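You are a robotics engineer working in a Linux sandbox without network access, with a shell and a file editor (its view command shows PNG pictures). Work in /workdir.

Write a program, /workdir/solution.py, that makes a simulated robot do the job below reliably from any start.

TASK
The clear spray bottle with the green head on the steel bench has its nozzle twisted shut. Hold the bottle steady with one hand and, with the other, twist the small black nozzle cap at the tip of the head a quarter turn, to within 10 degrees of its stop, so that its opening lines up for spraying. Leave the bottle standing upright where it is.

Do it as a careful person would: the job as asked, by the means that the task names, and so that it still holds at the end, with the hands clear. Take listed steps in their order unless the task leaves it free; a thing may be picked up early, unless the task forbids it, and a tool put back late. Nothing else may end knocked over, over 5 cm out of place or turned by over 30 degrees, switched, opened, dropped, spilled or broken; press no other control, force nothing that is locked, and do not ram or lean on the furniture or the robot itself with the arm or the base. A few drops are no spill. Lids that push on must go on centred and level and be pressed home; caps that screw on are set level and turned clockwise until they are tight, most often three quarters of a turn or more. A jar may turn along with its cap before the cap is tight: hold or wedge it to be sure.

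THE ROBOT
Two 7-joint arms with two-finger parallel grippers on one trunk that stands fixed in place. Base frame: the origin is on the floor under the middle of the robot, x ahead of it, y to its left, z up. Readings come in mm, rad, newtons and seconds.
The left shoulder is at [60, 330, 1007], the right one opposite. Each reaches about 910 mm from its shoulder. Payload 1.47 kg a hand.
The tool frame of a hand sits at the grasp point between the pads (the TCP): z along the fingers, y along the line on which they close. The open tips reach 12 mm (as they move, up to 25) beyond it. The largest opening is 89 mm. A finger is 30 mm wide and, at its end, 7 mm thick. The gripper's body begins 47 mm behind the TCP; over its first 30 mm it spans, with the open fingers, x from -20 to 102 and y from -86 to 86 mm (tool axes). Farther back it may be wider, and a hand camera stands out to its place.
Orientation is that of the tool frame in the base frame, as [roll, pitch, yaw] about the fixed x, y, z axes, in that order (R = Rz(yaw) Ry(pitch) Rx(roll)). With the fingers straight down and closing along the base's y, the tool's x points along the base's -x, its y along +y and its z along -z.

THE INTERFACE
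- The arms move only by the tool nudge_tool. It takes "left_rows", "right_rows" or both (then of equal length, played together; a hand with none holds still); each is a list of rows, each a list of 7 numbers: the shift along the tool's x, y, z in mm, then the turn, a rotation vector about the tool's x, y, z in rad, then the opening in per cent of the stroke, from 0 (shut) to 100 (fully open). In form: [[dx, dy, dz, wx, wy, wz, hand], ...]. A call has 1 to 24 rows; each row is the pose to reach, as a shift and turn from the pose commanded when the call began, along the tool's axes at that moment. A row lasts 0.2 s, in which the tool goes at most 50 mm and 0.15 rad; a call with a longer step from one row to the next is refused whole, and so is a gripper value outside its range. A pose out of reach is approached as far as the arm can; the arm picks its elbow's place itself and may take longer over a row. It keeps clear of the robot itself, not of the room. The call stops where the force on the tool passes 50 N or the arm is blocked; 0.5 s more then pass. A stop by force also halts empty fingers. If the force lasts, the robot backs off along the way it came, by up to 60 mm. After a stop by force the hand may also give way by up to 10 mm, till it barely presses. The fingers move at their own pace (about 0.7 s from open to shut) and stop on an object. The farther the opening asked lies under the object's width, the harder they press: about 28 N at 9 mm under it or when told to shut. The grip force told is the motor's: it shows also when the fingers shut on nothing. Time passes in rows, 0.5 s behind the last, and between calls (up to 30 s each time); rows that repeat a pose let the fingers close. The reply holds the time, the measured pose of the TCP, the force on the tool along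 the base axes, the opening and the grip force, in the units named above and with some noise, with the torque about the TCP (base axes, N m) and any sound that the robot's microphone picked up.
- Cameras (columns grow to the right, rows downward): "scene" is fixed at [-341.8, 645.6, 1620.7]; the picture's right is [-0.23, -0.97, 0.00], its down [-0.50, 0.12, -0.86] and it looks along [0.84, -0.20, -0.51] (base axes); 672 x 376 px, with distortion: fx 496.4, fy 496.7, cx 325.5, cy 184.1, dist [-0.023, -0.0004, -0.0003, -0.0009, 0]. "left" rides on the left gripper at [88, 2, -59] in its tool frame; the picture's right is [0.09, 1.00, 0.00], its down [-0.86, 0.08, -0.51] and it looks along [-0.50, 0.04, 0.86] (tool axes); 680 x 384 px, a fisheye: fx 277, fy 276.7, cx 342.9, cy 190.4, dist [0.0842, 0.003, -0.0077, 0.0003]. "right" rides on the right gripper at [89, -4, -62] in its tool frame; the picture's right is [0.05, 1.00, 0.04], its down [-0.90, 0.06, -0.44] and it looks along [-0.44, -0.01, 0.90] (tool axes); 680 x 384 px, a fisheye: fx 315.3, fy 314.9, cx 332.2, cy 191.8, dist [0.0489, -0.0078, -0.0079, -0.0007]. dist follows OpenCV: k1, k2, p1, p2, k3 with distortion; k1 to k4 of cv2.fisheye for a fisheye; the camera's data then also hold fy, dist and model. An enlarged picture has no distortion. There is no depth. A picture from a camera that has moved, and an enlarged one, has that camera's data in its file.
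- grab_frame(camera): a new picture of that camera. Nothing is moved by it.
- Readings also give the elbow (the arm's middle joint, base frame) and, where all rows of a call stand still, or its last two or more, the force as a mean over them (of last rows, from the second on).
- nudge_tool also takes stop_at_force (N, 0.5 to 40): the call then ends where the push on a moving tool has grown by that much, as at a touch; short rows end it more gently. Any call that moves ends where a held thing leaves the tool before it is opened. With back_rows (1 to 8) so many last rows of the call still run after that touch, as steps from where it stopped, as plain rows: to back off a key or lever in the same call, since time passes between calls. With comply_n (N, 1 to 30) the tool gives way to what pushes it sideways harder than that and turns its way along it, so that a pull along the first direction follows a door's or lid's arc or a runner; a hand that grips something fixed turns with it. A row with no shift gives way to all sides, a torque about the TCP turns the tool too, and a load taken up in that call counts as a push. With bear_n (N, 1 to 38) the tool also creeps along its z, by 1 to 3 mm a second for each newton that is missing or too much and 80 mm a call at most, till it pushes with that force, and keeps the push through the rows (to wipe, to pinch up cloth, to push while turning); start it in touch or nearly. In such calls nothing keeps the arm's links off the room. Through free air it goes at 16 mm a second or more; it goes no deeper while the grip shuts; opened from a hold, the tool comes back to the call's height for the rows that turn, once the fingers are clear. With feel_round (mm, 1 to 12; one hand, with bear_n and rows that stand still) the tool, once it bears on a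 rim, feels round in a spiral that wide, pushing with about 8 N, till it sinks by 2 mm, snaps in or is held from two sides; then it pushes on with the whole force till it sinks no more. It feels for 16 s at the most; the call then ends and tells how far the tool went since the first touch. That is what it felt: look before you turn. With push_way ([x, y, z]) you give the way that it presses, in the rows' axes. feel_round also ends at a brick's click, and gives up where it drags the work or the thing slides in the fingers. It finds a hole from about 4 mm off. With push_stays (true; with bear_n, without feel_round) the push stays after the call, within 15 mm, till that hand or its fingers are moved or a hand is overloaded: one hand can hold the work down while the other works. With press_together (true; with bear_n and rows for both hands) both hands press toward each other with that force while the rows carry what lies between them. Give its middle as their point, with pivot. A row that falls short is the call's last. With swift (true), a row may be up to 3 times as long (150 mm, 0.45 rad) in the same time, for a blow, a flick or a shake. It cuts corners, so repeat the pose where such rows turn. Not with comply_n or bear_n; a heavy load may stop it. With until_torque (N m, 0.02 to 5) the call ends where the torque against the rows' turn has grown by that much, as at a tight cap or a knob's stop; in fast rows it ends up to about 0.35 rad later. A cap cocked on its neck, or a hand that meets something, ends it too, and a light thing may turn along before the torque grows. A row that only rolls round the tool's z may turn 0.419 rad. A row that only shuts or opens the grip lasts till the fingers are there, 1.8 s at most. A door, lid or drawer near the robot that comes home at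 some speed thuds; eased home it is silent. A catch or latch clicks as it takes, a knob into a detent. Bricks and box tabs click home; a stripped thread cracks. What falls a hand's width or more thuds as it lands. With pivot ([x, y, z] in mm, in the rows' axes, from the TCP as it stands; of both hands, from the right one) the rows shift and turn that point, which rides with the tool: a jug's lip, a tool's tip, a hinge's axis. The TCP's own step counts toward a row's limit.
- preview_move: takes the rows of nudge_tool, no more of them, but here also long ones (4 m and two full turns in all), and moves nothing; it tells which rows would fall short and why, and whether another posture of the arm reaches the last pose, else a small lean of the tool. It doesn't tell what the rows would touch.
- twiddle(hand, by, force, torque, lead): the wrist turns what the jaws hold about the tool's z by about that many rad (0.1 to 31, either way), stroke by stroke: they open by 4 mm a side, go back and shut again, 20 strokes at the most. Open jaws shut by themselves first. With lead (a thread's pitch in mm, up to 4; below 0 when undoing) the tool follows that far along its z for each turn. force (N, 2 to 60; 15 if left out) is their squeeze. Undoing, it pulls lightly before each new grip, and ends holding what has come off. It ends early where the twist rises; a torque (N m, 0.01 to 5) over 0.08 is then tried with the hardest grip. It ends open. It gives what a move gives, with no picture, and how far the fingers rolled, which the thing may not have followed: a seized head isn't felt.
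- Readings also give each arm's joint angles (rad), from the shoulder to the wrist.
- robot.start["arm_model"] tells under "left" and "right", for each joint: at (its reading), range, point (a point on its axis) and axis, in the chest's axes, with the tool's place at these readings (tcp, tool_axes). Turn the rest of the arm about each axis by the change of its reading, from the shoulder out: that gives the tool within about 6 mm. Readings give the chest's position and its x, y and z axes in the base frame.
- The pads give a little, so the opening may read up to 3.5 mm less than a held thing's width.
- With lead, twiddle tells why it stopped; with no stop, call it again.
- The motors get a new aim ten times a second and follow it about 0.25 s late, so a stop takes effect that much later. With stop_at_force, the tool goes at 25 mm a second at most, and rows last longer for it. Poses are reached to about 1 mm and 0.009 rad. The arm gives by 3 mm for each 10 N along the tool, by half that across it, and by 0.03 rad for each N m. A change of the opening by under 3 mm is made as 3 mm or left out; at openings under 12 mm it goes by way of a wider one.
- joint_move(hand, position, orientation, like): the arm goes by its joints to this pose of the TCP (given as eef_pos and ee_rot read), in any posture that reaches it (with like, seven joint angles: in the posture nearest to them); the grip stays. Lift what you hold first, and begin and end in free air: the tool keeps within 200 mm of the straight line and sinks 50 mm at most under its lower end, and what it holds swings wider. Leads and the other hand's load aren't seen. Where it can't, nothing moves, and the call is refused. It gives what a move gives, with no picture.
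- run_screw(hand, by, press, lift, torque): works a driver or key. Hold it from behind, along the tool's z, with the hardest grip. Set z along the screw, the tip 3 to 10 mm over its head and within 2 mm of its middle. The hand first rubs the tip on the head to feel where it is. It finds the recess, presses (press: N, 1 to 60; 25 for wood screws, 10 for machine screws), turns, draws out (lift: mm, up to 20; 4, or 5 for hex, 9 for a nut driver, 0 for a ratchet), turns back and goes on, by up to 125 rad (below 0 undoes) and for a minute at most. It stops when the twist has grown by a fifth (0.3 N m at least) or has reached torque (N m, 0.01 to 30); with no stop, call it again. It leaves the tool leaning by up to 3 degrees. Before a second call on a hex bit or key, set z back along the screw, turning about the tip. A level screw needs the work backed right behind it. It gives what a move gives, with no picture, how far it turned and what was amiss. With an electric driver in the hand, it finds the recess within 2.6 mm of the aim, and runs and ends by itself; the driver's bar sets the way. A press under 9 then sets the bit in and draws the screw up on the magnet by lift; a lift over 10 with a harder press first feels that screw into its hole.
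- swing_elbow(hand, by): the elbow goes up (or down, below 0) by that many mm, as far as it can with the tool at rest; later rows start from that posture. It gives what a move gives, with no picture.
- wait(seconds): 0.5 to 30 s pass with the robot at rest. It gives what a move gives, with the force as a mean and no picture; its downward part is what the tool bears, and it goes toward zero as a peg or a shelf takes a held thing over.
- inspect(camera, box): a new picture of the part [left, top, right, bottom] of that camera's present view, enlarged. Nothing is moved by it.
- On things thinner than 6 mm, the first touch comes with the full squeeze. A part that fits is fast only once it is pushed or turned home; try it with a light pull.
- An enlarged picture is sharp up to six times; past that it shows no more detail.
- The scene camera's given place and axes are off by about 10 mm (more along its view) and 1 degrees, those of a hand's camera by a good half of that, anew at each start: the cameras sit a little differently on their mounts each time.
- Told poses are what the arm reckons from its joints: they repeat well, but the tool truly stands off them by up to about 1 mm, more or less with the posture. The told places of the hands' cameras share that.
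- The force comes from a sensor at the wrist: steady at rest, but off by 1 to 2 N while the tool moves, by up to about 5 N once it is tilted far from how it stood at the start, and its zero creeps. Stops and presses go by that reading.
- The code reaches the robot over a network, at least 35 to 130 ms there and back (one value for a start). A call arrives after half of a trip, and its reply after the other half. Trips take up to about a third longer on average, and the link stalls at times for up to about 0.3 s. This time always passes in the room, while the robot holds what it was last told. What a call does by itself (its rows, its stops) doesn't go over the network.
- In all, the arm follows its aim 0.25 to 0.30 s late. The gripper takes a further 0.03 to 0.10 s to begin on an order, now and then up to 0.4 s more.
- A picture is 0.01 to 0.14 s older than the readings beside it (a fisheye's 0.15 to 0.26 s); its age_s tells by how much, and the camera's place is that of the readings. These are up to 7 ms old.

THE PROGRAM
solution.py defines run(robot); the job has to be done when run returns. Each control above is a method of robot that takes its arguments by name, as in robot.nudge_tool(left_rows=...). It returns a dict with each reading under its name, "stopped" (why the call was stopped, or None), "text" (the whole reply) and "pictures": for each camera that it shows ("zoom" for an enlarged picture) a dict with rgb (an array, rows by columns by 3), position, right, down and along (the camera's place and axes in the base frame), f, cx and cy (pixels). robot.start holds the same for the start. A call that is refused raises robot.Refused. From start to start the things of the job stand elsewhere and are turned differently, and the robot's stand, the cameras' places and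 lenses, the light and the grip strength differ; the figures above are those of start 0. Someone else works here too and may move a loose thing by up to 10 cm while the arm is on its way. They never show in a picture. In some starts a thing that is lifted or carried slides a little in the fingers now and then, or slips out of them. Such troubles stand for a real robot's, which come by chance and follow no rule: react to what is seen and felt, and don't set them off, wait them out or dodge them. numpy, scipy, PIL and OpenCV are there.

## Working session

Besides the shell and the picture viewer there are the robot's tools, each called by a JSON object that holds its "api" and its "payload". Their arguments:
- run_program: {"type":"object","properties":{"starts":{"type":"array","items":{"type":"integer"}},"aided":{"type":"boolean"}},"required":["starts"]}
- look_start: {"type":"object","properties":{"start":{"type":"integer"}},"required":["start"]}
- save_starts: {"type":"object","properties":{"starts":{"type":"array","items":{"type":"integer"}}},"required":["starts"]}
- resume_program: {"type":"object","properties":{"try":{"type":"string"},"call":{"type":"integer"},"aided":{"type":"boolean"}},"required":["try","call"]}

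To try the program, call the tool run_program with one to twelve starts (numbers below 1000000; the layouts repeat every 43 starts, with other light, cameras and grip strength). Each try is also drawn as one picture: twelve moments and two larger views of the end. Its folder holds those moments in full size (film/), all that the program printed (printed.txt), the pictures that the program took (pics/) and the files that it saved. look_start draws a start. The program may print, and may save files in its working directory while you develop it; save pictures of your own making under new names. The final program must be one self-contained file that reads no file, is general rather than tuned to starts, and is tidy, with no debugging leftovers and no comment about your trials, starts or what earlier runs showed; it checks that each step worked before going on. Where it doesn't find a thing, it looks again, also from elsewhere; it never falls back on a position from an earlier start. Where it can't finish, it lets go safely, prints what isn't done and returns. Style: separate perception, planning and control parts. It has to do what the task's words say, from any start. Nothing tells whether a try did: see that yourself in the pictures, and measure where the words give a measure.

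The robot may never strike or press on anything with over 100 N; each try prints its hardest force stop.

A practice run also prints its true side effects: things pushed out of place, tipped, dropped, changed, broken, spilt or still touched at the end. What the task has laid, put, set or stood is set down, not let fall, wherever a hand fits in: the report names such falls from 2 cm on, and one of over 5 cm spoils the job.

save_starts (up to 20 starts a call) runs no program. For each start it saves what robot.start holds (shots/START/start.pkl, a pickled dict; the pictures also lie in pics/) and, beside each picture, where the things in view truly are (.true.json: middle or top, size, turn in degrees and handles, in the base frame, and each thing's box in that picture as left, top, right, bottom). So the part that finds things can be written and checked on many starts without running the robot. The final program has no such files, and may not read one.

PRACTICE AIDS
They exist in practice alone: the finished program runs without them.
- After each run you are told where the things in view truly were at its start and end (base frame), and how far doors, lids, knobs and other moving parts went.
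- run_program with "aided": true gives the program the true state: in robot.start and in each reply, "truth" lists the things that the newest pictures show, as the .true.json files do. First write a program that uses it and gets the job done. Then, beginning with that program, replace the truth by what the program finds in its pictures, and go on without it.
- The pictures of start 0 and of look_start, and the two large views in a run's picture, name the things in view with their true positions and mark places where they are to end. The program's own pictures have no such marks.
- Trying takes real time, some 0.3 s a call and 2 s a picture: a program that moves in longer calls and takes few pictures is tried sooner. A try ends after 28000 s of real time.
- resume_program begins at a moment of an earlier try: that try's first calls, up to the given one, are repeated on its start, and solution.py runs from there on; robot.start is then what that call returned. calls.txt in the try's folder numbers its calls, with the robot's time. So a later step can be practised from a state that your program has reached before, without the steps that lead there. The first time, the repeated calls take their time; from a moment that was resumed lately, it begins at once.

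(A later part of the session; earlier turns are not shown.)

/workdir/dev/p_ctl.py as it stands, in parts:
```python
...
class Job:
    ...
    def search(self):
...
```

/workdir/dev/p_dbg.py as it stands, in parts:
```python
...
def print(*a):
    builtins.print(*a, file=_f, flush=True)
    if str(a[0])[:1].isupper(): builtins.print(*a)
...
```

{"api": "run_program", "payload": {"starts": [129,172,215,258,301,344,176,179,195,191,200,211], "aided": true}}

```text
start 129: the program ran to its end; ended at 496 s after 583 calls; force stops 0; side effects: none; picture: runs/026_start129/film.png
truly, at the start (base frame, mm): spray bottle middle [525.0, 857.0, 939.0], turned 106.0 degrees; spray nozzle middle [493.0, 819.0, 1089.0], turned to 0.0 degrees (shut 0.0, open 90.0)
truly, at the end (base frame, mm): spray bottle middle [525.0, 854.0, 939.0], turned 107.0 degrees; spray nozzle middle [494.0, 815.0, 1089.0], turned to 90.0 degrees (shut 0.0, open 90.0); clean paper cup middle [867.0, 385.0, 1340.0], turned 31.0 degrees; clean paper cup middle [868.0, 319.0, 1340.0], turned -9.0 degrees
truly, parts that move: spray nozzle turns from 0 (shut) to 90 (open) degrees: 0 at the start, 0 to 90 on the way, 90 at the end; spray trigger turns from 0 (shut) to 20 (open) degrees: -0 at the start, -0 to -0 on the way, -0 at the end; steel bench drawer slides from 0 (shut) to 585 (open) mm: 0 at the start, 0 to 0 on the way, 0 at the end; pump bottle of dish soap pump slides from 0 (shut) to 13 (open) mm: -0 at the start, -0 to -0 on the way, -0 at the end
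Trying again: the bottle drags on the bench.
TWISTED 90.3 True
Trying again: the bottle drags on the bench.

start 172: the program ran to its end; ended at 503 s after 616 calls; force stops 0; side effects: none; picture: runs/026_start172/film.png
truly, at the start (base frame, mm): spray bottle middle [525.0, 857.0, 939.0], turned 106.0 degrees; spray nozzle middle [493.0, 819.0, 1089.0], turned to 0.0 degrees (shut 0.0, open 90.0)
truly, at the end (base frame, mm): spray bottle middle [521.0, 841.0, 939.0], turned 105.0 degrees; spray nozzle middle [488.0, 804.0, 1089.0], turned to 90.0 degrees (shut 0.0, open 90.0)
truly, parts that move: spray nozzle turns from 0 (shut) to 90 (open) degrees: 0 at the start, 0 to 90 on the way, 90 at the end; spray trigger turns from 0 (shut) to 20 (open) degrees: -0 at the start, -0 to -0 on the way, -0 at the end; pump bottle of dish soap pump slides from 0 (shut) to 13 (open) mm: -0 at the start, -0 to -0 on the way, -0 at the end; steel bench drawer slides from 0 (shut) to 585 (open) mm: 0 at the start, 0 to 0 on the way, 0 at the end
Trying again: the bottle does not sit in the grip.
Trying again: the bottle drags on the bench.
TWISTED 91.0 True
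Trying again: the bottle drags on the bench.

start 215: the program ran to its end; ended at 336 s after 402 calls; force stops 0; side effects: none; picture: runs/026_start215/film.png
truly, at the start (base frame, mm): spray bottle middle [525.0, 857.0, 939.0], turned 106.0 degrees; spray nozzle middle [493.0, 819.0, 1089.0], turned to 0.0 degrees (shut 0.0, open 90.0)
truly, at the end (base frame, mm): spray bottle middle [526.0, 864.0, 939.0], turned 105.0 degrees; spray nozzle middle [494.0, 826.0, 1089.0], turned to 90.0 degrees (shut 0.0, open 90.0)
truly, parts that move: spray nozzle turns from 0 (shut) to 90 (open) degrees: 0 at the start, 0 to 90 on the way, 90 at the end; spray trigger turns from 0 (shut) to 20 (open) degrees: -0 at the start, -0 to -0 on the way, -0 at the end; pump bottle of dish soap pump slides from 0 (shut) to 13 (open) mm: -0 at the start, -0 to -0 on the way, -0 at the end; steel bench drawer slides from 0 (shut) to 585 (open) mm: 0 at the start, 0 to 0 on the way, 0 at the end
TWISTED 91.5 True

start 258: the program ran to its end; ended at 368 s after 419 calls; force stops 0; side effects: none; picture: runs/026_start258/film.png
truly, at the start (base frame, mm): spray bottle middle [525.0, 857.0, 939.0], turned 106.0 degrees; spray nozzle middle [493.0, 819.0, 1089.0], turned to 0.0 degrees (shut 0.0, open 90.0); spray trigger middle [504.0, 832.0, 1061.0], turned to -0.0 degrees (shut 0.0, open 20.0); spray head middle [521.0, 853.0, 1069.0], turned 106.0 degrees
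truly, at the end (base frame, mm): spray bottle middle [525.0, 857.0, 939.0], turned 106.0 degrees; spray nozzle middle [493.0, 819.0, 1089.0], turned to 90.0 degrees (shut 0.0, open 90.0)
truly, parts that move: spray nozzle turns from 0 (shut) to 90 (open) degrees: 0 at the start, 0 to 90 on the way, 90 at the end; spray trigger turns from 0 (shut) to 20 (open) degrees: -0 at the start, -0 to -0 on the way, -0 at the end; pump bottle of dish soap pump slides from 0 (shut) to 13 (open) mm: -0 at the start, -0 to -0 on the way, -0 at the end; steel bench drawer slides from 0 (shut) to 585 (open) mm: 0 at the start, 0 to 0 on the way, 0 at the end
TWISTED 90.5 True

start 301: the program ran to its end; ended at 366 s after 412 calls; force stops 0; side effects: none; picture: runs/026_start301/film.png
truly, at the start (base frame, mm): spray bottle middle [524.0, 858.0, 939.0], turned 106.0 degrees; spray nozzle middle [492.0, 820.0, 1089.0], turned to 0.0 degrees (shut 0.0, open 90.0); spray trigger middle [503.0, 833.0, 1061.0], turned to -0.0 degrees (shut 0.0, open 20.0); spray head middle [521.0, 854.0, 1069.0], turned 106.0 degrees
truly, at the end (base frame, mm): spray bottle middle [523.0, 859.0, 939.0], turned 106.0 degrees; spray nozzle middle [492.0, 821.0, 1089.0], turned to 90.0 degrees (shut 0.0, open 90.0)
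truly, parts that move: spray nozzle turns from 0 (shut) to 90 (open) degrees: 0 at the start, 0 to 90 on the way, 90 at the end; spray trigger turns from 0 (shut) to 20 (open) degrees: -0 at the start, -0 to -0 on the way, -0 at the end; pump bottle of dish soap pump slides from 0 (shut) to 13 (open) mm: -0 at the start, -0 to -0 on the way, -0 at the end; steel bench drawer slides from 0 (shut) to 585 (open) mm: 0 at the start, 0 to 0 on the way, 0 at the end
TWISTED 90.8 True

start 344: the program ran to its end; ended at 391 s after 429 calls; force stops 0; side effects: none; picture: runs/026_start344/film.png
truly, at the start (base frame, mm): spray bottle middle [525.0, 857.0, 939.0], turned 106.0 degrees; spray nozzle middle [493.0, 819.0, 1089.0], turned to 0.0 degrees (shut 0.0, open 90.0)
truly, at the end (base frame, mm): spray bottle middle [526.0, 856.0, 939.0], turned 106.0 degrees; spray nozzle middle [494.0, 818.0, 1089.0], turned to 89.9 degrees (shut 0.0, open 90.0)
truly, parts that move: spray nozzle turns from 0 (shut) to 90 (open) degrees: 0 at the start, 0 to 89.9 on the way, 89.9 at the end; spray trigger turns from 0 (shut) to 20 (open) degrees: -0 at the start, -0 to -0 on the way, -0 at the end; pump bottle of dish soap pump slides from 0 (shut) to 13 (open) mm: -0 at the start, -0 to -0 on the way, -0 at the end; steel bench drawer slides from 0 (shut) to 585 (open) mm: 0 at the start, 0 to 0 on the way, 0 at the end
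TWISTED 90.2 True

start 176: the program ran to its end; ended at 193 s after 215 calls; force stops 0; side effects: none; picture: runs/026_start176/film.png
truly, at the start (base frame, mm): spray bottle middle [469.0, -321.0, 931.0], turned -82.0 degrees; spray nozzle middle [506.0, -289.0, 1080.0], turned to 0.0 degrees (shut 0.0, open 90.0); spray head middle [473.0, -318.0, 1060.0], turned -82.0 degrees; spray trigger middle [493.0, -300.0, 1052.0], turned to -0.0 degrees (shut 0.0, open 20.0)
truly, at the end (base frame, mm): spray bottle middle [468.0, -321.0, 931.0], turned -82.0 degrees; spray nozzle middle [504.0, -289.0, 1080.0], turned to 90.0 degrees (shut 0.0, open 90.0); spray head middle [471.0, -318.0, 1060.0], turned -82.0 degrees; spray trigger middle [492.0, -300.0, 1052.0], turned to -0.0 degrees (shut 0.0, open 20.0)
truly, parts that move: spray nozzle turns from 0 (shut) to 90 (open) degrees: 0 at the start, 0 to 90 on the way, 90 at the end; spray trigger turns from 0 (shut) to 20 (open) degrees: -0 at the start, -0 to -0 on the way, -0 at the end
TWISTED 90.0 True

start 179: the program ran to its end; ended at 310 s after 353 calls; force stops 0; side effects: none; picture: runs/026_start179/film.png
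truly, at the start (base frame, mm): spray bottle middle [781.0, 124.0, 917.0], turned -43.0 degrees; spray nozzle middle [789.0, 172.0, 1064.0], turned to 0.0 degrees (shut 0.0, open 90.0)
truly, at the end (base frame, mm): spray bottle middle [781.0, 123.0, 917.0], turned -44.0 degrees; spray nozzle middle [789.0, 170.0, 1064.0], turned to 90.0 degrees (shut 0.0, open 90.0)
truly, parts that move: spray nozzle turns from 0 (shut) to 90 (open) degrees: 0 at the start, 0 to 90 on the way, 90 at the end; spray trigger turns from 0 (shut) to 20 (open) degrees: -0 at the start, -0 to -0 on the way, -0 at the end; steel bench drawer slides from 0 (shut) to 569 (open) mm: 0 at the start, 0 to 0 on the way, 0 at the end; dryer start button slides from 0 (shut) to 4 (open) mm: -0 at the start, -0 to -0 on the way, -0 at the end
TWISTED 89.7 True

start 195: the program ran to its end; ended at 385 s after 427 calls; force stops 0; side effects: none; picture: runs/026_start195/film.png
truly, at the start (base frame, mm): spray bottle middle [769.0, 75.0, 948.0], turned -60.0 degrees; spray nozzle middle [791.0, 120.0, 1099.0], turned to 0.0 degrees (shut 0.0, open 90.0)
truly, at the end (base frame, mm): spray bottle middle [766.0, 74.0, 948.0], turned -61.0 degrees; spray nozzle middle [788.0, 119.0, 1099.0], turned to 90.0 degrees (shut 0.0, open 90.0)
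truly, parts that move: spray nozzle turns from 0 (shut) to 90 (open) degrees: 0 at the start, 0 to 90 on the way, 90 at the end; spray trigger turns from 0 (shut) to 20 (open) degrees: -0 at the start, -0 to -0 on the way, -0 at the end; steel bench drawer slides from 0 (shut) to 588 (open) mm: 0 at the start, 0 to 0 on the way, 0 at the end; dryer start button slides from 0 (shut) to 4 (open) mm: -0 at the start, -0 to -0 on the way, -0 at the end
Trying again: the bottle is out of sight.
TWISTED 90.6 True

start 191: the program ran to its end; ended at 169 s after 182 calls; force stops 0; side effects: none; picture: runs/026_start191/film.png
truly, at the start (base frame, mm): spray bottle middle [703.0, -167.0, 928.0], turned -52.0 degrees; spray nozzle middle [718.0, -120.0, 1078.0], turned to 0.0 degrees (shut 0.0, open 90.0)
truly, at the end (base frame, mm): spray bottle middle [703.0, -168.0, 928.0], turned -53.0 degrees; spray nozzle middle [718.0, -121.0, 1078.0], turned to 90.0 degrees (shut 0.0, open 90.0); dryer start button middle [546.0, -764.0, 1136.0], slid to -0.0 (shut 0.0, open 4.0); clean paper cup middle [791.0, -473.0, 1329.0], turned -60.0 degrees
truly, parts that move: spray nozzle turns from 0 (shut) to 90 (open) degrees: 0 at the start, 0 to 90 on the way, 90 at the end; spray trigger turns from 0 (shut) to 20 (open) degrees: -0 at the start, -0 to -0 on the way, -0 at the end; dryer start button slides from 0 (shut) to 4 (open) mm: -0 at the start, -0 to -0 on the way, -0 at the end; steel bench drawer slides from 0 (shut) to 582 (open) mm: 0 at the start, 0 to 0 on the way, 0 at the end
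TWISTED 90.4 True

start 200: the program ran to its end; ended at 162 s after 184 calls; force stops 0; side effects: none; picture: runs/026_start200/film.png
truly, at the start (base frame, mm): spray bottle middle [694.0, -99.0, 1006.0], turned -53.0 degrees; spray nozzle middle [711.0, -49.0, 1166.0], turned to 0.0 degrees (shut 0.0, open 90.0); spray head middle [696.0, -94.0, 1144.0], turned -53.0 degrees; spray trigger middle [706.0, -66.0, 1136.0], turned to -0.0 degrees (shut 0.0, open 20.0)
truly, at the end (base frame, mm): spray bottle middle [693.0, -100.0, 1006.0], turned -53.0 degrees; spray nozzle middle [710.0, -50.0, 1166.0], turned to 89.9 degrees (shut 0.0, open 90.0); spray head middle [695.0, -95.0, 1144.0], turned -53.0 degrees; spray trigger middle [705.0, -67.0, 1136.0], turned to -0.0 degrees (shut 0.0, open 20.0); clean paper cup middle [810.0, -494.0, 1434.0], turned -59.0 degrees
truly, parts that move: spray nozzle turns from 0 (shut) to 90 (open) degrees: 0 at the start, 0 to 89.9 on the way, 89.9 at the end; spray trigger turns from 0 (shut) to 20 (open) degrees: -0 at the start, -0 to -0 on the way, -0 at the end
TWISTED 90.1 True

start 211: the program ran to its end; ended at 162 s after 184 calls; force stops 0; side effects: none; picture: runs/026_start211/film.png
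truly, at the start (base frame, mm): spray bottle middle [591.0, -136.0, 999.0], turned -58.0 degrees; spray nozzle middle [612.0, -88.0, 1159.0], turned to 0.0 degrees (shut 0.0, open 90.0); spray head middle [593.0, -131.0, 1137.0], turned -58.0 degrees; spray trigger middle [605.0, -104.0, 1129.0], turned to -0.0 degrees (shut 0.0, open 20.0)
truly, at the end (base frame, mm): spray bottle middle [591.0, -136.0, 999.0], turned -58.0 degrees; spray nozzle middle [612.0, -88.0, 1159.0], turned to 90.0 degrees (shut 0.0, open 90.0); spray trigger middle [605.0, -104.0, 1129.0], turned to -0.0 degrees (shut 0.0, open 20.0); spray head middle [593.0, -131.0, 1137.0], turned -58.0 degrees
truly, parts that move: spray nozzle turns from 0 (shut) to 90 (open) degrees: 0 at the start, 0 to 90 on the way, 90 at the end; spray trigger turns from 0 (shut) to 20 (open) degrees: -0 at the start, -0 to -0 on the way, -0 at the end
TWISTED 90.3 True
```

```bash
cd /workdir/runs; for s in 129 172; do echo == $s; awk '/^> carry/{p=1} p{print} /^> survey/{p=0}' 026_start$s/dbg.txt | grep -v "^> travel" | sed -e 's/ q \[.*\]//' -e 's/Fo \[[^]]*\]//' | awk '/^> face_cap|^> twist_cap/{q=1} /^> take_hold|^> carry/{q=0} !q{print}' | cut -c1-130; done
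```

```text
== 129
> carry
   follow left t 101.3 [525.4, 841.1, 981.1] F [0.3, 0.4, 2.5]  tw 0.03 op 38.4 7.1  err 1.7 0.008
   follow left t 102.4 [520.0, 823.3, 981.4] F [0.7, 1.7, 5.6]  tw -0.14 op 38.4 7.2  err 2.5 0.005
   lower left t 104.0 [519.7, 823.3, 981.3] F [0.6, 0.7, 0.8]  tw -0.08 op 38.4 7.6 stopped in row 5 (left hand): the force on the
   forget
Trying again: the bottle drags on the bench.
> leave_cap
> leave_bottle
> let_go
   grip left t 105.3 [520.5, 822.1, 981.5] F [-0.1, 0.0, 0.2]  tw 0.01 op 49.9 0.1  
   grip left t 106.9 [520.5, 822.1, 981.4] F [0.1, -0.1, 0.1]  tw 0.00 op 88.8 0.1  
   forget
   follow left t 108.3 [538.1, 760.5, 1014.9] F [0.2, 0.1, -0.1]  tw -0.00 op 88.8 0.1  err 1.4 0.008
   follow left t 109.6 [549.5, 722.5, 1045.7] F [0.1, -0.3, -0.1]  tw 0.02 op 88.8 0.0  err 0.3 0.002
   follow left t 112.9 [545.9, 573.2, 1209.1] F [0.1, -0.3, 0.1]  tw -0.00 op 88.8 0.1  err 2.1 0.003
   follow left t 115.3 [479.1, 322.8, 1324.7] F [0.3, 0.0, 0.2]  tw 0.01 op 88.8 0.1  err 1.3 0.004
   follow left t 117.1 [331.7, 256.9, 1402.9] F [0.4, -0.2, 0.3]  tw -0.01 op 88.8 0.0  err 0.7 0.007
  TRAVEL left cost 0.07 [-0.06 -0.66  0.52  1.61 -0.62  1.68 -0.79] dev 0.01
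> survey
> carry
   follow left t 171.1 [518.6, 830.3, 975.8] F [0.3, -0.1, -2.4]  tw -0.00 op 42.1 19.8  err 1.8 0.003
   follow left t 172.3 [514.8, 811.0, 978.2] F [0.1, -0.1, -2.3]  tw -0.00 op 42.1 20.0  err 1.1 0.003
   follow left t 173.3 [508.6, 793.3, 976.9] F [0.0, -0.3, -2.1]  tw 0.01 op 42.1 19.7  err 0.9 0.008
   follow left t 174.4 [504.8, 775.3, 977.7] F [0.4, 0.1, -2.1]  tw -0.00 op 42.1 19.3  err 0.5 0.004
   follow left t 175.6 [499.8, 756.4, 976.9] F [0.2, -0.3, -2.0]  tw 0.00 op 42.1 19.3  err 0.6 0.006
   follow left t 176.7 [495.3, 738.7, 977.7] F [0.4, -0.3, -2.0]  tw 0.00 op 42.1 19.2  err 0.6 0.007
   follow left t 177.9 [489.4, 721.0, 976.9] F [0.2, -0.3, -2.3]  tw -0.01 op 42.1 20.2  err 0.9 0.008
   follow left t 178.9 [485.0, 701.8, 977.0] F [0.2, -0.3, -2.3]  tw -0.00 op 42.1 19.2  err 0.6 0.006
   follow left t 179.9 [480.4, 684.5, 977.3] F [0.1, 0.0, -2.2]  tw 0.01 op 42.1 19.0  err 0.4 0.006
   follow left t 181.3 [475.7, 665.4, 977.8] F [0.6, 0.1, -2.0]  tw -0.01 op 42.1 19.3  err 0.8 0.007
   follow left t 182.4 [470.0, 647.8, 977.2] F [0.1, -0.3, -2.1]  tw 0.01 op 42.1 19.9  err 0.5 0.009
   follow left t 183.4 [465.6, 629.8, 977.8] F [0.2, -0.1, -2.3]  tw 0.00 op 42.1 19.3  err 0.5 0.006
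   follow left t 184.4 [460.1, 611.6, 977.1] F [0.2, -0.2, -2.2]  tw -0.01 op 42.1 19.9  err 0.7 0.007
   follow left t 185.5 [455.9, 593.4, 977.0] F [0.0, 0.0, -2.3]  tw 0.01 op 42.1 19.7  err 0.3 0.008
   follow left t 186.5 [451.7, 574.6, 977.7] F [0.2, -0.3, -2.2]  tw -0.00 op 42.1 19.6  err 0.9 0.008
   follow left t 187.5 [446.0, 557.3, 976.8] F [0.1, 0.0, -2.1]  tw 0.01 op 42.1 19.7  err 0.7 0.009
   follow left t 188.6 [440.8, 538.9, 977.0] F [-0.1, 0.0, -2.2]  tw -0.00 op 42.1 19.2  err 0.6 0.007
   follow left t 189.6 [437.1, 520.1, 977.6] F [-0.1, -0.1, -2.3]  tw -0.00 op 42.1 19.4  err 0.9 0.004
   lower left t 193.0 [436.7, 520.3, 962.0] F [0.3, 0.1, -1.2]  tw 0.01 op 42.1 19.1  
   forget
> let_go
   grip left t 194.4 [436.7, 520.4, 962.0] F [0.0, -0.1, 0.0]  tw -0.00 op 54.5 0.0  
   grip left t 195.9 [436.7, 520.3, 962.0] F [0.2, -0.1, 0.1]  tw -0.00 op 88.8 0.0  
   forget
   follow left t 197.4 [456.6, 456.4, 996.0] F [-0.1, -0.1, -0.2]  tw -0.00 op 88.8 0.0  err 0.9 0.005
   follow left t 198.6 [468.2, 419.6, 1025.4] F [0.2, 0.0, -0.1]  tw 0.00 op 88.8 0.0  err 0.5 0.004
> survey
> carry
> carry
> leave_bottle
> let_go
   grip left t 306.2 [430.6, 540.2, 957.2] F [-1.0, -1.5, 0.4]  tw -0.02 op 54.5 0.1  
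   grip left t 307.8 [430.6, 540.2, 957.2] F [-1.0, -1.4, 0.5]  tw -0.02 op 88.3 0.1  
   forget
   follow left t 309.2 [408.6, 610.0, 970.0] F [-0.6, -1.3, 0.3]  tw -0.00 op 88.3 0.0  err 0.4 0.003
   follow left t 310.6 [395.3, 652.1, 1025.2] F [-0.8, -1.7, 0.4]  tw -0.01 op 88.3 0.1  err 0.3 0.002
   follow left t 313.6 [378.8, 564.2, 1211.4] F [-1.1, -0.9, 0.2]  tw -0.00 op 88.8 0.0  err 0.6 0.005
   follow left t 317.4 [360.8, 511.7, 1290.5] F [-0.4, -0.1, -0.1]  tw -0.01 op 88.3 0.1  err 0.7 0.004
   follow left t 321.8 [393.4, 457.7, 1309.3] F [-0.5, 0.1, -0.1]  tw -0.01 op 88.3 0.1  err 0.7 0.006
  TRAVEL left cost 0.17 [ 0.76  0.94 -2.47  1.14  0.7   2.24  1.44] dev 0.01
> survey
> carry
   follow left t 383.4 [436.8, 523.4, 972.4] F [-0.1, -0.7, -1.9]  tw -0.01 op 42.1 19.5  err 0.5 0.002
   follow left t 384.5 [441.6, 541.8, 973.2] F [-0.1, -0.9, -2.1]  tw -0.01 op 42.1 19.7  err 0.6 0.002
   follow left t 385.6 [446.8, 560.3, 972.2] F [0.1, -0.9, 0.2]  tw -0.03 op 38.9 14.6  err 0.4 0.011
   follow left t 386.7 [452.3, 579.0, 972.8] F [-0.7, -1.0, 0.6]  tw 0.09 op 38.9 11.1  err 0.3 0.005
   follow left t 387.7 [456.9, 597.5, 972.9] F [-0.2, -1.2, 0.2]  tw 0.01 op 38.9 10.5  err 0.6 0.007
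   follow left t 388.8 [463.0, 616.4, 972.6] F [-0.6, -1.9, 3.3]  tw 0.14 op 38.9 10.5  err 0.5 0.002
   lower left t 390.1 [463.0, 616.5, 972.6] F [-0.2, -0.6, 0.2]  tw 0.01 op 38.9 11.1 stopped in row 4 (left hand): the force on t
   forget
Trying again: the bottle drags on the bench.
> leave_bottle
> let_go
   grip left t 392.6 [463.0, 616.5, 972.6] F [-0.2, -0.6, 0.1]  tw -0.01 op 50.4 0.0  
   grip left t 394.1 [463.0, 616.5, 972.6] F [-0.3, -0.6, -0.1]  tw -0.02 op 88.3 0.1  
   forget
   follow left t 395.6 [483.9, 546.4, 985.3] F [-0.4, -0.1, 0.1]  tw -0.01 op 88.3 0.1  err 0.4 0.002
   follow left t 397.1 [497.6, 503.7, 1040.7] F [0.1, -0.3, 0.2]  tw -0.00 op 88.3 0.1  err 0.5 0.004
   follow left t 399.4 [497.7, 480.1, 1152.8] F [0.1, -0.3, 0.2]  tw 0.00 op 88.3 0.0  err 1.0 0.006
   follow left t 400.8 [454.9, 469.0, 1241.2] F [0.5, -0.1, -0.2]  tw -0.01 op 88.3 0.1  err 0.7 0.006
   follow left t 402.1 [394.4, 476.7, 1310.8] F [0.0, -0.4, 0.2]  tw -0.01 op 88.8 0.1  err 0.9 0.003
  TRAVEL left cost 0.05 [ 1.5   0.8  -2.34  1.57  0.08  1.62  1.75] dev 0.01
> survey
> carry
   follow left t 457.9 [463.2, 616.4, 973.2] F [0.0, -0.4, -1.8]  tw -0.01 op 41.6 19.9  err 0.3 0.001
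   follow left t 459.0 [468.6, 635.5, 973.9] F [0.0, -0.6, -1.8]  tw -0.01 op 41.6 20.2  err 0.6 0.000
   follow left t 460.0 [474.4, 653.0, 973.2] F [0.1, -0.5, -1.7]  tw -0.01 op 41.6 19.3  err 1.0 0.004
   follow left t 461.0 [478.5, 672.7, 972.9] F [0.2, -0.5, -1.9]  tw -0.01 op 41.6 19.6  err 0.9 0.003
   follow left t 462.1 [484.9, 691.5, 974.3] F [0.2, -0.7, -1.9]  tw -0.02 op 41.6 19.5  err 0.9 0.002
   follow left t 463.1 [489.3, 710.3, 972.7] F [0.1, -0.5, -1.8]  tw -0.02 op 41.6 19.4  err 0.9 0.004
   follow left t 464.2 [495.1, 728.1, 973.9] F [0.5, -0.8, -1.5]  tw -0.02 op 41.6 19.2  err 0.8 0.009
   follow left t 465.2 [500.5, 747.4, 973.6] F [0.3, -0.7, -1.7]  tw -0.02 op 41.6 19.6  err 0.3 0.005
   follow left t 466.3 [506.0, 766.7, 973.8] F [0.2, -0.7, -1.9]  tw -0.01 op 41.6 19.7  err 0.7 0.005
   follow left t 467.3 [510.2, 785.2, 972.5] F [0.3, -0.7, -1.7]  tw -0.02 op 41.6 19.2  err 1.2 0.008
   follow left t 468.3 [516.4, 803.9, 974.5] F [0.1, -0.4, -1.9]  tw -0.02 op 41.6 19.6  err 1.0 0.006
   follow left t 469.4 [521.0, 822.0, 972.6] F [0.2, -0.7, -1.8]  tw -0.02 op 41.6 19.7  err 1.1 0.008
   follow left t 470.4 [526.8, 841.7, 973.8] F [0.1, -0.4, -1.9]  tw -0.02 op 41.6 19.6  err 0.6 0.010
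   lower left t 473.8 [526.7, 841.8, 957.8] F [-0.1, -0.3, -1.7]  tw -0.01 op 41.6 19.9  
   forget
> let_go
   grip left t 475.2 [526.7, 841.8, 957.9] F [0.0, -0.6, 0.3]  tw -0.02 op 54.1 0.1  
   grip left t 476.7 [526.7, 841.8, 957.9] F [0.0, -0.6, 0.3]  tw -0.02 op 88.8 0.0  
   forget
   follow left t 478.3 [546.9, 771.4, 971.4] F [0.0, -0.4, 0.4]  tw -0.00 op 88.8 0.1  err 0.9 0.006
   follow left t 479.8 [559.3, 727.8, 1026.2] F [-0.2, -0.3, -0.2]  tw -0.01 op 88.8 0.0  err 0.1 0.006
> survey
== 172
> carry
   follow left t 103.6 [526.7, 846.7, 978.0] F [-0.7, 0.1, 1.0]  tw 0.01 op 39.6 10.4  err 0.4 0.001
   follow left t 104.7 [520.9, 826.9, 978.2] F [-0.9, 0.6, 1.1]  tw 0.02 op 39.6 10.6  err 1.0 0.003
   follow left t 105.7 [516.7, 809.5, 977.9] F [-1.0, 0.2, 1.1]  tw 0.02 op 39.6 10.6  err 0.8 0.002
   follow left t 106.8 [511.8, 789.5, 978.3] F [-0.6, 0.0, 1.0]  tw 0.02 op 39.6 10.3  err 0.5 0.007
   follow left t 107.8 [506.9, 771.5, 978.3] F [-0.8, 0.4, 1.1]  tw 0.03 op 39.6 10.5  err 0.6 0.011
   follow left t 108.9 [501.2, 751.9, 977.8] F [-0.9, 0.4, 0.9]  tw 0.02 op 39.6 10.3  err 0.6 0.006
   follow left t 110.0 [496.5, 733.1, 978.1] F [-0.7, 0.2, 1.0]  tw 0.02 op 39.6 10.9  err 0.3 0.006
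   follow left t 111.2 [490.6, 715.2, 980.0] F [-0.9, 0.5, 1.1]  tw 0.02 op 39.2 5.5  err 2.1 0.006
   lower left t 112.5 [490.7, 715.1, 980.1] F [-1.0, 0.5, 1.4]  tw -0.02 op 38.8 8.0 stopped in row 3 (left hand): the force on th
   forget
Trying again: the bottle does not sit in the grip.
> leave_cap
> leave_bottle
> let_go
   grip left t 113.9 [490.7, 715.1, 980.1] F [-0.8, 0.4, 1.1]  tw 0.02 op 50.4 0.1  
   grip left t 115.9 [490.6, 715.1, 980.1] F [-0.9, 0.6, 1.1]  tw 0.01 op 88.4 0.1  
   forget
   follow left t 117.3 [509.0, 650.7, 1015.1] F [-0.7, 0.3, 1.1]  tw 0.02 op 88.4 0.1  err 0.5 0.004
   follow left t 118.6 [520.7, 614.1, 1044.4] F [-0.7, 0.3, 0.8]  tw 0.03 op 88.4 0.2  err 0.4 0.008
   follow left t 121.9 [479.7, 490.0, 1238.4] F [-0.6, 0.3, 0.7]  tw 0.02 op 88.4 0.1  err 2.0 0.005
   follow left t 123.9 [431.9, 295.5, 1320.0] F [-0.7, 0.5, 0.8]  tw -0.01 op 88.4 0.0  err 1.4 0.002
   follow left t 125.7 [340.8, 259.1, 1404.3] F [-0.5, 0.6, 0.7]  tw 0.00 op 88.8 0.0  err 0.6 0.005
  TRAVEL left cost 0.05 [ 0.22 -0.53  0.38  1.5  -0.68  1.8  -0.8 ] dev 0.00
> survey
> carry
   follow left t 177.3 [488.9, 717.9, 978.9] F [-0.6, 0.4, 0.8]  tw 0.03 op 39.2 9.0  err 0.7 0.003
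   follow left t 178.3 [488.6, 699.6, 978.8] F [-1.1, 1.0, 0.9]  tw 0.07 op 39.2 8.7  err 0.7 0.002
   follow left t 179.4 [488.5, 680.3, 979.3] F [-0.8, 0.2, 0.6]  tw 0.03 op 39.2 8.4  err 0.4 0.008
   follow left t 180.4 [488.6, 660.4, 979.0] F [-1.0, 0.6, 0.7]  tw 0.03 op 39.2 8.7  err 0.5 0.001
   follow left t 181.5 [488.7, 641.3, 979.1] F [-1.0, 0.5, 0.7]  tw 0.02 op 39.2 9.2  err 0.3 0.001
   follow left t 183.1 [489.2, 621.8, 981.3] F [-0.2, 1.0, 3.5]  tw -0.04 op 38.8 8.1  err 2.0 0.006
   lower left t 184.4 [489.7, 621.9, 981.1] F [-0.2, 0.8, 1.5]  tw -0.04 op 38.8 8.2 stopped in row 4 (left hand): the force on th
   forget
Trying again: the bottle drags on the bench.
> leave_cap
> leave_bottle
> let_go
   grip left t 185.8 [488.7, 622.1, 981.1] F [-1.0, 0.4, 0.9]  tw 0.02 op 50.4 0.1  
   grip left t 187.4 [488.7, 622.1, 981.1] F [-0.9, 0.3, 0.9]  tw 0.02 op 88.4 0.0  
   forget
   follow left t 188.9 [507.8, 558.0, 1015.3] F [-1.4, 0.4, 0.4]  tw 0.02 op 88.4 0.0  err 0.2 0.005
   follow left t 190.1 [518.4, 519.5, 1044.2] F [-0.8, 0.6, 0.9]  tw 0.03 op 88.4 0.1  err 0.3 0.006
   follow left t 192.5 [508.3, 425.8, 1164.9] F [-0.6, 0.7, 0.2]  tw 0.01 op 88.4 0.2  err 0.8 0.005
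   follow left t 194.4 [447.4, 329.2, 1286.6] F [-0.8, 1.3, 0.8]  tw 0.00 op 88.4 0.1  err 1.2 0.005
   follow left t 196.1 [328.7, 249.1, 1378.1] F [-0.5, 0.9, 0.6]  tw -0.02 op 88.4 0.1  err 1.3 0.004
  TRAVEL left cost 0.05 [ 0.38 -0.69  0.38  1.81 -0.84  1.68 -0.17] dev 0.01
> survey
> carry
   follow left t 252.0 [488.3, 626.8, 977.1] F [-0.8, 0.2, -1.4]  tw 0.01 op 42.4 18.2  err 0.5 0.000
   follow left t 253.1 [478.5, 610.7, 976.4] F [-0.9, 0.4, -1.4]  tw 0.01 op 42.4 18.1  err 1.0 0.000
   follow left t 254.1 [470.2, 595.3, 977.1] F [-1.0, 0.3, -1.5]  tw 0.02 op 42.4 17.5  err 0.2 0.002
   follow left t 255.2 [461.9, 579.2, 977.1] F [-0.9, 0.3, -1.5]  tw 0.01 op 42.4 18.2  err 0.8 0.000
   follow left t 256.2 [452.3, 563.5, 977.4] F [-0.9, 0.2, -1.3]  tw 0.02 op 42.4 18.3  err 0.5 0.001
   follow left t 257.3 [442.7, 548.3, 976.8] F [-0.7, 0.2, -1.5]  tw 0.02 op 42.4 18.0  err 0.6 0.000
   follow left t 258.5 [434.2, 533.4, 977.2] F [-1.0, 0.2, -1.4]  tw 0.01 op 41.6 15.9  err 0.6 0.001
   follow left t 259.6 [425.4, 516.7, 976.7] F [-0.8, 0.3, -1.4]  tw 0.02 op 41.6 16.0  err 0.7 0.002
   follow left t 260.6 [415.8, 501.7, 977.1] F [-0.9, 0.4, -1.5]  tw 0.02 op 41.6 16.1  err 0.4 0.001
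   follow left t 261.7 [407.7, 486.1, 977.3] F [-0.8, 0.2, -1.6]  tw 0.02 op 41.6 15.7  err 0.5 0.002
   follow left t 262.8 [397.8, 470.6, 977.3] F [-0.8, 0.2, -1.5]  tw 0.03 op 41.6 16.0  err 0.5 0.001
   lower left t 266.0 [397.9, 470.9, 965.2] F [-1.0, 0.0, 0.9]  tw 0.05 op 41.6 15.9 stopped in row 14 (left hand): the force on t
   forget
> let_go
   grip left t 267.4 [397.9, 471.0, 965.2] F [-1.0, 0.1, 0.8]  tw 0.01 op 54.0 0.1  
   grip left t 269.0 [397.9, 471.0, 965.2] F [-1.0, 0.1, 0.8]  tw 0.01 op 88.8 0.1  
   forget
   follow left t 270.5 [412.8, 406.2, 1000.3] F [-1.0, 0.1, 0.7]  tw 0.01 op 88.8 0.0  err 0.6 0.008
   follow left t 271.8 [423.8, 368.7, 1029.1] F [-0.8, 0.2, 0.3]  tw 0.01 op 88.8 0.1  err 0.7 0.010
> survey
> carry
> carry
> leave_bottle
> let_go
   grip left t 385.5 [392.6, 493.7, 957.2] F [0.1, 0.2, 0.8]  tw -0.05 op 54.8 0.0  
   grip left t 387.1 [392.6, 493.7, 957.2] F [0.2, 0.1, 0.8]  tw -0.05 op 88.8 0.2  
   forget
   follow left t 388.6 [373.9, 565.4, 970.0] F [0.6, 0.1, 0.8]  tw -0.05 op 88.8 0.1  err 0.5 0.004
   follow left t 390.2 [364.0, 609.3, 1024.8] F [0.4, 0.1, 0.7]  tw -0.05 op 88.8 0.1  err 0.8 0.004
   follow left t 392.5 [279.0, 615.1, 1192.9] F [0.5, 0.1, 0.1]  tw -0.06 op 88.8 0.1  err 1.5 0.010
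   swing_elbow left t 393.6 [279.3, 615.2, 1193.4] F [0.3, 0.7, 0.7]  tw -0.05 op 88.8 0.0  
   follow left t 395.3 [237.5, 537.6, 1251.2] F [0.2, 0.3, 0.2]  tw -0.03 op 88.8 0.1  err 1.6 0.008
   follow left t 397.5 [297.3, 482.6, 1284.0] F [0.0, 0.5, 0.1]  tw -0.01 op 88.8 0.1  err 1.4 0.007
  TRAVEL left cost 0.14 [-0.44 -1.02 -0.18  2.17  0.17  1.25 -0.53] dev 0.02
> survey
> carry
   follow left t 449.4 [396.4, 471.2, 975.8] F [-0.9, 0.5, -1.4]  tw 0.02 op 40.8 13.0  err 1.1 0.001
   follow left t 450.5 [403.4, 489.1, 977.1] F [-0.8, 0.4, -1.5]  tw 0.02 op 40.8 12.6  err 0.6 0.007
   follow left t 451.5 [409.1, 507.6, 976.3] F [-0.8, 0.0, -0.8]  tw 0.03 op 39.6 9.6  err 0.7 0.003
   follow left t 452.6 [416.7, 526.9, 976.9] F [-0.5, 0.3, -1.5]  tw 0.03 op 39.6 9.6  err 0.7 0.006
   follow left t 453.6 [422.1, 545.6, 976.7] F [-0.8, 0.1, -1.5]  tw 0.03 op 39.6 9.6  err 0.5 0.007
   follow left t 454.7 [429.4, 564.0, 976.5] F [-0.6, -0.6, 0.0]  tw 0.03 op 39.6 9.9  err 0.5 0.004
   follow left t 455.8 [434.8, 583.4, 976.4] F [-1.0, -0.1, 0.4]  tw 0.08 op 39.6 9.8  err 0.8 0.006
   follow left t 456.8 [442.4, 601.7, 976.1] F [-1.1, -0.1, 0.5]  tw 0.08 op 39.6 9.5  err 0.6 0.002
   follow left t 457.9 [448.8, 620.7, 976.7] F [-1.1, 0.0, 0.4]  tw 0.06 op 39.6 10.0  err 0.4 0.009
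   follow left t 458.9 [454.9, 639.4, 976.8] F [-0.6, 0.3, -1.4]  tw 0.02 op 39.6 9.8  err 0.3 0.004
   follow left t 460.0 [461.7, 657.6, 976.5] F [-0.8, 0.3, -1.5]  tw 0.01 op 39.6 9.8  err 0.5 0.007
   follow left t 461.1 [467.2, 676.8, 976.5] F [-0.7, 0.3, -1.6]  tw 0.03 op 39.6 9.3  err 0.8 0.003
   follow left t 462.1 [474.9, 696.0, 976.7] F [-0.8, 0.3, -1.8]  tw 0.02 op 39.6 9.7  err 0.7 0.004
   follow left t 463.2 [480.4, 713.8, 976.8] F [-0.9, 0.2, -1.6]  tw 0.02 op 39.6 10.0  err 0.7 0.007
   follow left t 464.2 [487.9, 733.7, 976.5] F [-0.7, 0.3, -1.0]  tw -0.00 op 39.6 10.2  err 0.8 0.004
   follow left t 465.3 [493.7, 751.0, 976.5] F [-0.5, 0.0, -0.2]  tw 0.03 op 39.6 9.8  err 0.8 0.002
   follow left t 466.4 [500.7, 770.1, 976.6] F [-1.0, 0.4, -1.4]  tw 0.01 op 39.6 9.3  err 0.5 0.006
   follow left t 467.4 [507.2, 790.1, 976.6] F [-0.7, 0.2, -1.2]  tw 0.02 op 39.6 9.6  err 0.9 0.003
   follow left t 468.5 [513.1, 807.6, 976.6] F [-0.9, 0.0, -0.9]  tw 0.03 op 39.6 9.8  err 0.5 0.005
   follow left t 469.6 [519.9, 827.0, 976.5] F [-0.6, 0.3, -1.8]  tw 0.02 op 39.6 10.0  err 0.2 0.008
   follow left t 472.0 [526.9, 845.4, 977.3] F [-2.0, 0.7, 2.6]  tw 0.12 op 38.8 7.3  err 0.9 0.004
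   lower left t 473.3 [527.1, 845.3, 977.3] F [-1.2, 1.1, 1.8]  tw 0.04 op 38.8 8.0 stopped in row 4 (left hand): the force on the
   forget
Trying again: the bottle drags on the bench.
> leave_bottle
> let_go
   grip left t 475.8 [526.9, 844.5, 977.5] F [-0.9, 0.3, 0.5]  tw 0.03 op 50.4 0.3  
   grip left t 477.4 [526.9, 844.6, 977.5] F [-0.7, 0.5, 0.6]  tw 0.02 op 88.4 0.0  
   forget
   follow left t 478.9 [544.9, 782.2, 1011.6] F [-0.9, 0.6, 0.4]  tw 0.03 op 88.4 0.1  err 1.2 0.004
   follow left t 481.0 [557.1, 744.7, 1043.2] F [-0.9, 0.2, 0.6]  tw 0.03 op 88.4 0.1  err 1.5 0.004
   follow left t 483.4 [566.3, 580.0, 1212.4] F [-0.6, 0.7, -0.2]  tw 0.03 op 88.4 0.0  err 2.8 0.008
   follow left t 485.5 [509.1, 409.6, 1330.1] F [-0.6, 0.7, 0.2]  tw 0.02 op 88.4 0.2  err 2.4 0.006
   follow left t 487.7 [341.4, 259.4, 1411.3] F [-0.7, 0.8, 0.4]  tw -0.00 op 88.4 0.2  err 1.6 0.005
  TRAVEL left cost 0.12 [-0.09 -0.63  0.5   1.55 -0.56  1.67 -0.94] dev 0.01
> survey
```

```bash
cd /workdir/runs; python3 - <<'E'
import glob,re
for f in sorted(glob.glob('02[0-6]_start*/dbg.txt')+glob.glob('01[6-9]_start*/dbg.txt')):
    L=open(f).read().split('\n'); out=[]
    def fz(l): return float(re.search(r'F \[[^,]*,[^,]*, ([^\]]*)\]',l).group(1))
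    free=None
    for i,l in enumerate(L):
        if l.startswith('   grip') and 50<float(re.search(r'op (\S+)',l).group(1))<66 and L[i+1].startswith('   grip') and 'op 88' not in L[i+1]: free=fz(l)
        if l.startswith('> carry') and L[i+1].startswith('   follow'): out.append('%.1f(%s)'%(free-fz(L[i+1]), re.search(r'op (\S+ \S+)',L[i+1]).group(1)))
    if out: print(f,out)
E
grep -B12 -A3 "out of sight" 026_start195/dbg.txt | cut -c1-200
```

```text
016_start43/dbg.txt ['2.1(42.4 20.7)', '2.2(42.8 24.3)']
016_start50/dbg.txt ['2.4(42.0 15.0)', '2.1(42.0 14.9)']
018_start47/dbg.txt ['2.0(42.6 13.9)', '1.8(42.6 14.2)']
018_start62/dbg.txt ['2.0(42.8 16.4)', '2.1(42.8 15.7)']
020_start60/dbg.txt ['2.4(41.6 16.4)', '2.3(41.6 15.8)']
020_start66/dbg.txt ['2.2(42.3 21.3)', '1.8(42.3 25.6)']
020_start70/dbg.txt ['2.1(41.2 16.5)', '2.0(41.2 16.5)']
020_start71/dbg.txt ['2.2(44.1 12.5)', '2.3(44.1 12.2)']
023_start105/dbg.txt ['2.2(42.9 23.8)', '2.3(42.9 23.5)']
023_start108/dbg.txt ['2.3(44.4 24.6)', '2.2(43.7 24.4)']
023_start113/dbg.txt ['2.1(42.0 16.5)', '2.3(41.7 16.5)']
023_start129/dbg.txt ['2.3(42.1 19.0)']
023_start146/dbg.txt ['2.4(41.5 18.0)', '2.4(42.0 18.0)']
023_start189/dbg.txt ['2.1(41.6 18.8)', '2.2(41.6 19.3)']
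023_start86/dbg.txt ['2.3(42.1 15.6)', '2.0(42.8 22.4)']
023_start90/dbg.txt ['1.7(42.0 21.3)', '2.4(42.0 21.1)']
023_start93/dbg.txt ['2.2(42.0 18.2)', '2.1(41.6 17.0)']
026_start129/dbg.txt ['-2.3(38.4 7.1)', '2.4(42.1 19.8)', '2.3(42.1 19.5)', '2.2(41.6 19.9)']
026_start172/dbg.txt ['0.0(39.6 10.4)', '0.2(39.2 9.0)', '2.2(42.4 18.2)', '2.0(40.8 13.0)']
026_start176/dbg.txt ['2.2(42.8 16.8)', '2.2(42.8 16.4)']
026_start179/dbg.txt ['2.6(40.0 11.5)', '2.2(41.5 14.5)']
026_start191/dbg.txt ['2.6(42.4 17.0)', '2.9(42.4 17.4)']
026_start195/dbg.txt ['2.7(42.5 20.0)', '2.2(42.5 19.0)']
026_start200/dbg.txt ['2.3(44.1 15.2)', '2.2(44.1 14.6)']
026_start211/dbg.txt ['2.2(44.1 16.8)', '2.1(44.1 15.7)']
026_start215/dbg.txt ['2.1(43.5 26.2)', '1.9(42.4 21.4)']
026_start258/dbg.txt ['2.3(42.0 19.2)', '2.2(42.0 21.8)']
026_start301/dbg.txt ['2.2(43.2 16.6)', '2.5(42.8 17.1)']
026_start344/dbg.txt ['2.3(43.7 16.7)', '2.2(43.1 17.5)']
   locate n5 [ 762.71   77.73 1100.82] hd 62.4 lean 1.7 s 1.027 misfit 26.8 sd 3.0 ERR [0.23 5.51 0.32] true hd 64 tilt 0 now 0.0
   follow left t 51.4 [657.9, 211.8, 1187.3] F [0.8, 0.0, 0.4] Fo [-0.4, 0.2, 0.4] tw -0.02 op 88.8 0.0  q [ 0.59  0.17 -0.78  1.6   1.17  1.28  0.41] err 0.2 0.004
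   view 8 right d560 share 0.89 hd 59.5
   locate n5 [ 762.7    77.72 1100.79] hd 62.4 lean 1.7 s 1.027 misfit 27.2 sd 3.0 ERR [0.22 5.49 0.26] true hd 64 tilt 0 now 0.0
   follow left t 56.3 [706.2, 179.3, 1031.1] F [0.5, 0.3, -0.1] Fo [-0.2, 0.1, 0.3] tw -0.00 op 88.8 0.1  q [ 0.59  0.41 -0.72  1.75  1.54  1.12  1.24] err 0.7 0.006
  TRAVEL left cost 0.30 [ 0.59  0.41 -0.72  1.75  1.54  1.12  1.24] dev 0.01
   view 9 right d568 share 0.84 hd 60.0
   locate n5 [ 762.87   77.74 1100.69] hd 62.4 lean 1.7 s 1.027 misfit 26.1 sd 3.0 ERR [0.34 5.35 0.19] true hd 64 tilt 0 now 0.0
   follow left t 60.6 [725.5, 145.1, 1001.9] F [0.5, -0.1, 0.1] Fo [-0.4, 0.0, 0.3] tw -0.02 op 88.8 0.0  q [ 0.59  0.52 -0.67  1.68  1.6   1.07  1.24] err 0.8 0.003
   view 10 right NONE None
   view 11 left NONE None
   view 12 scene NONE None
Trying again: the bottle is out of sight.
> leave_cap
> leave_bottle
> let_go
```

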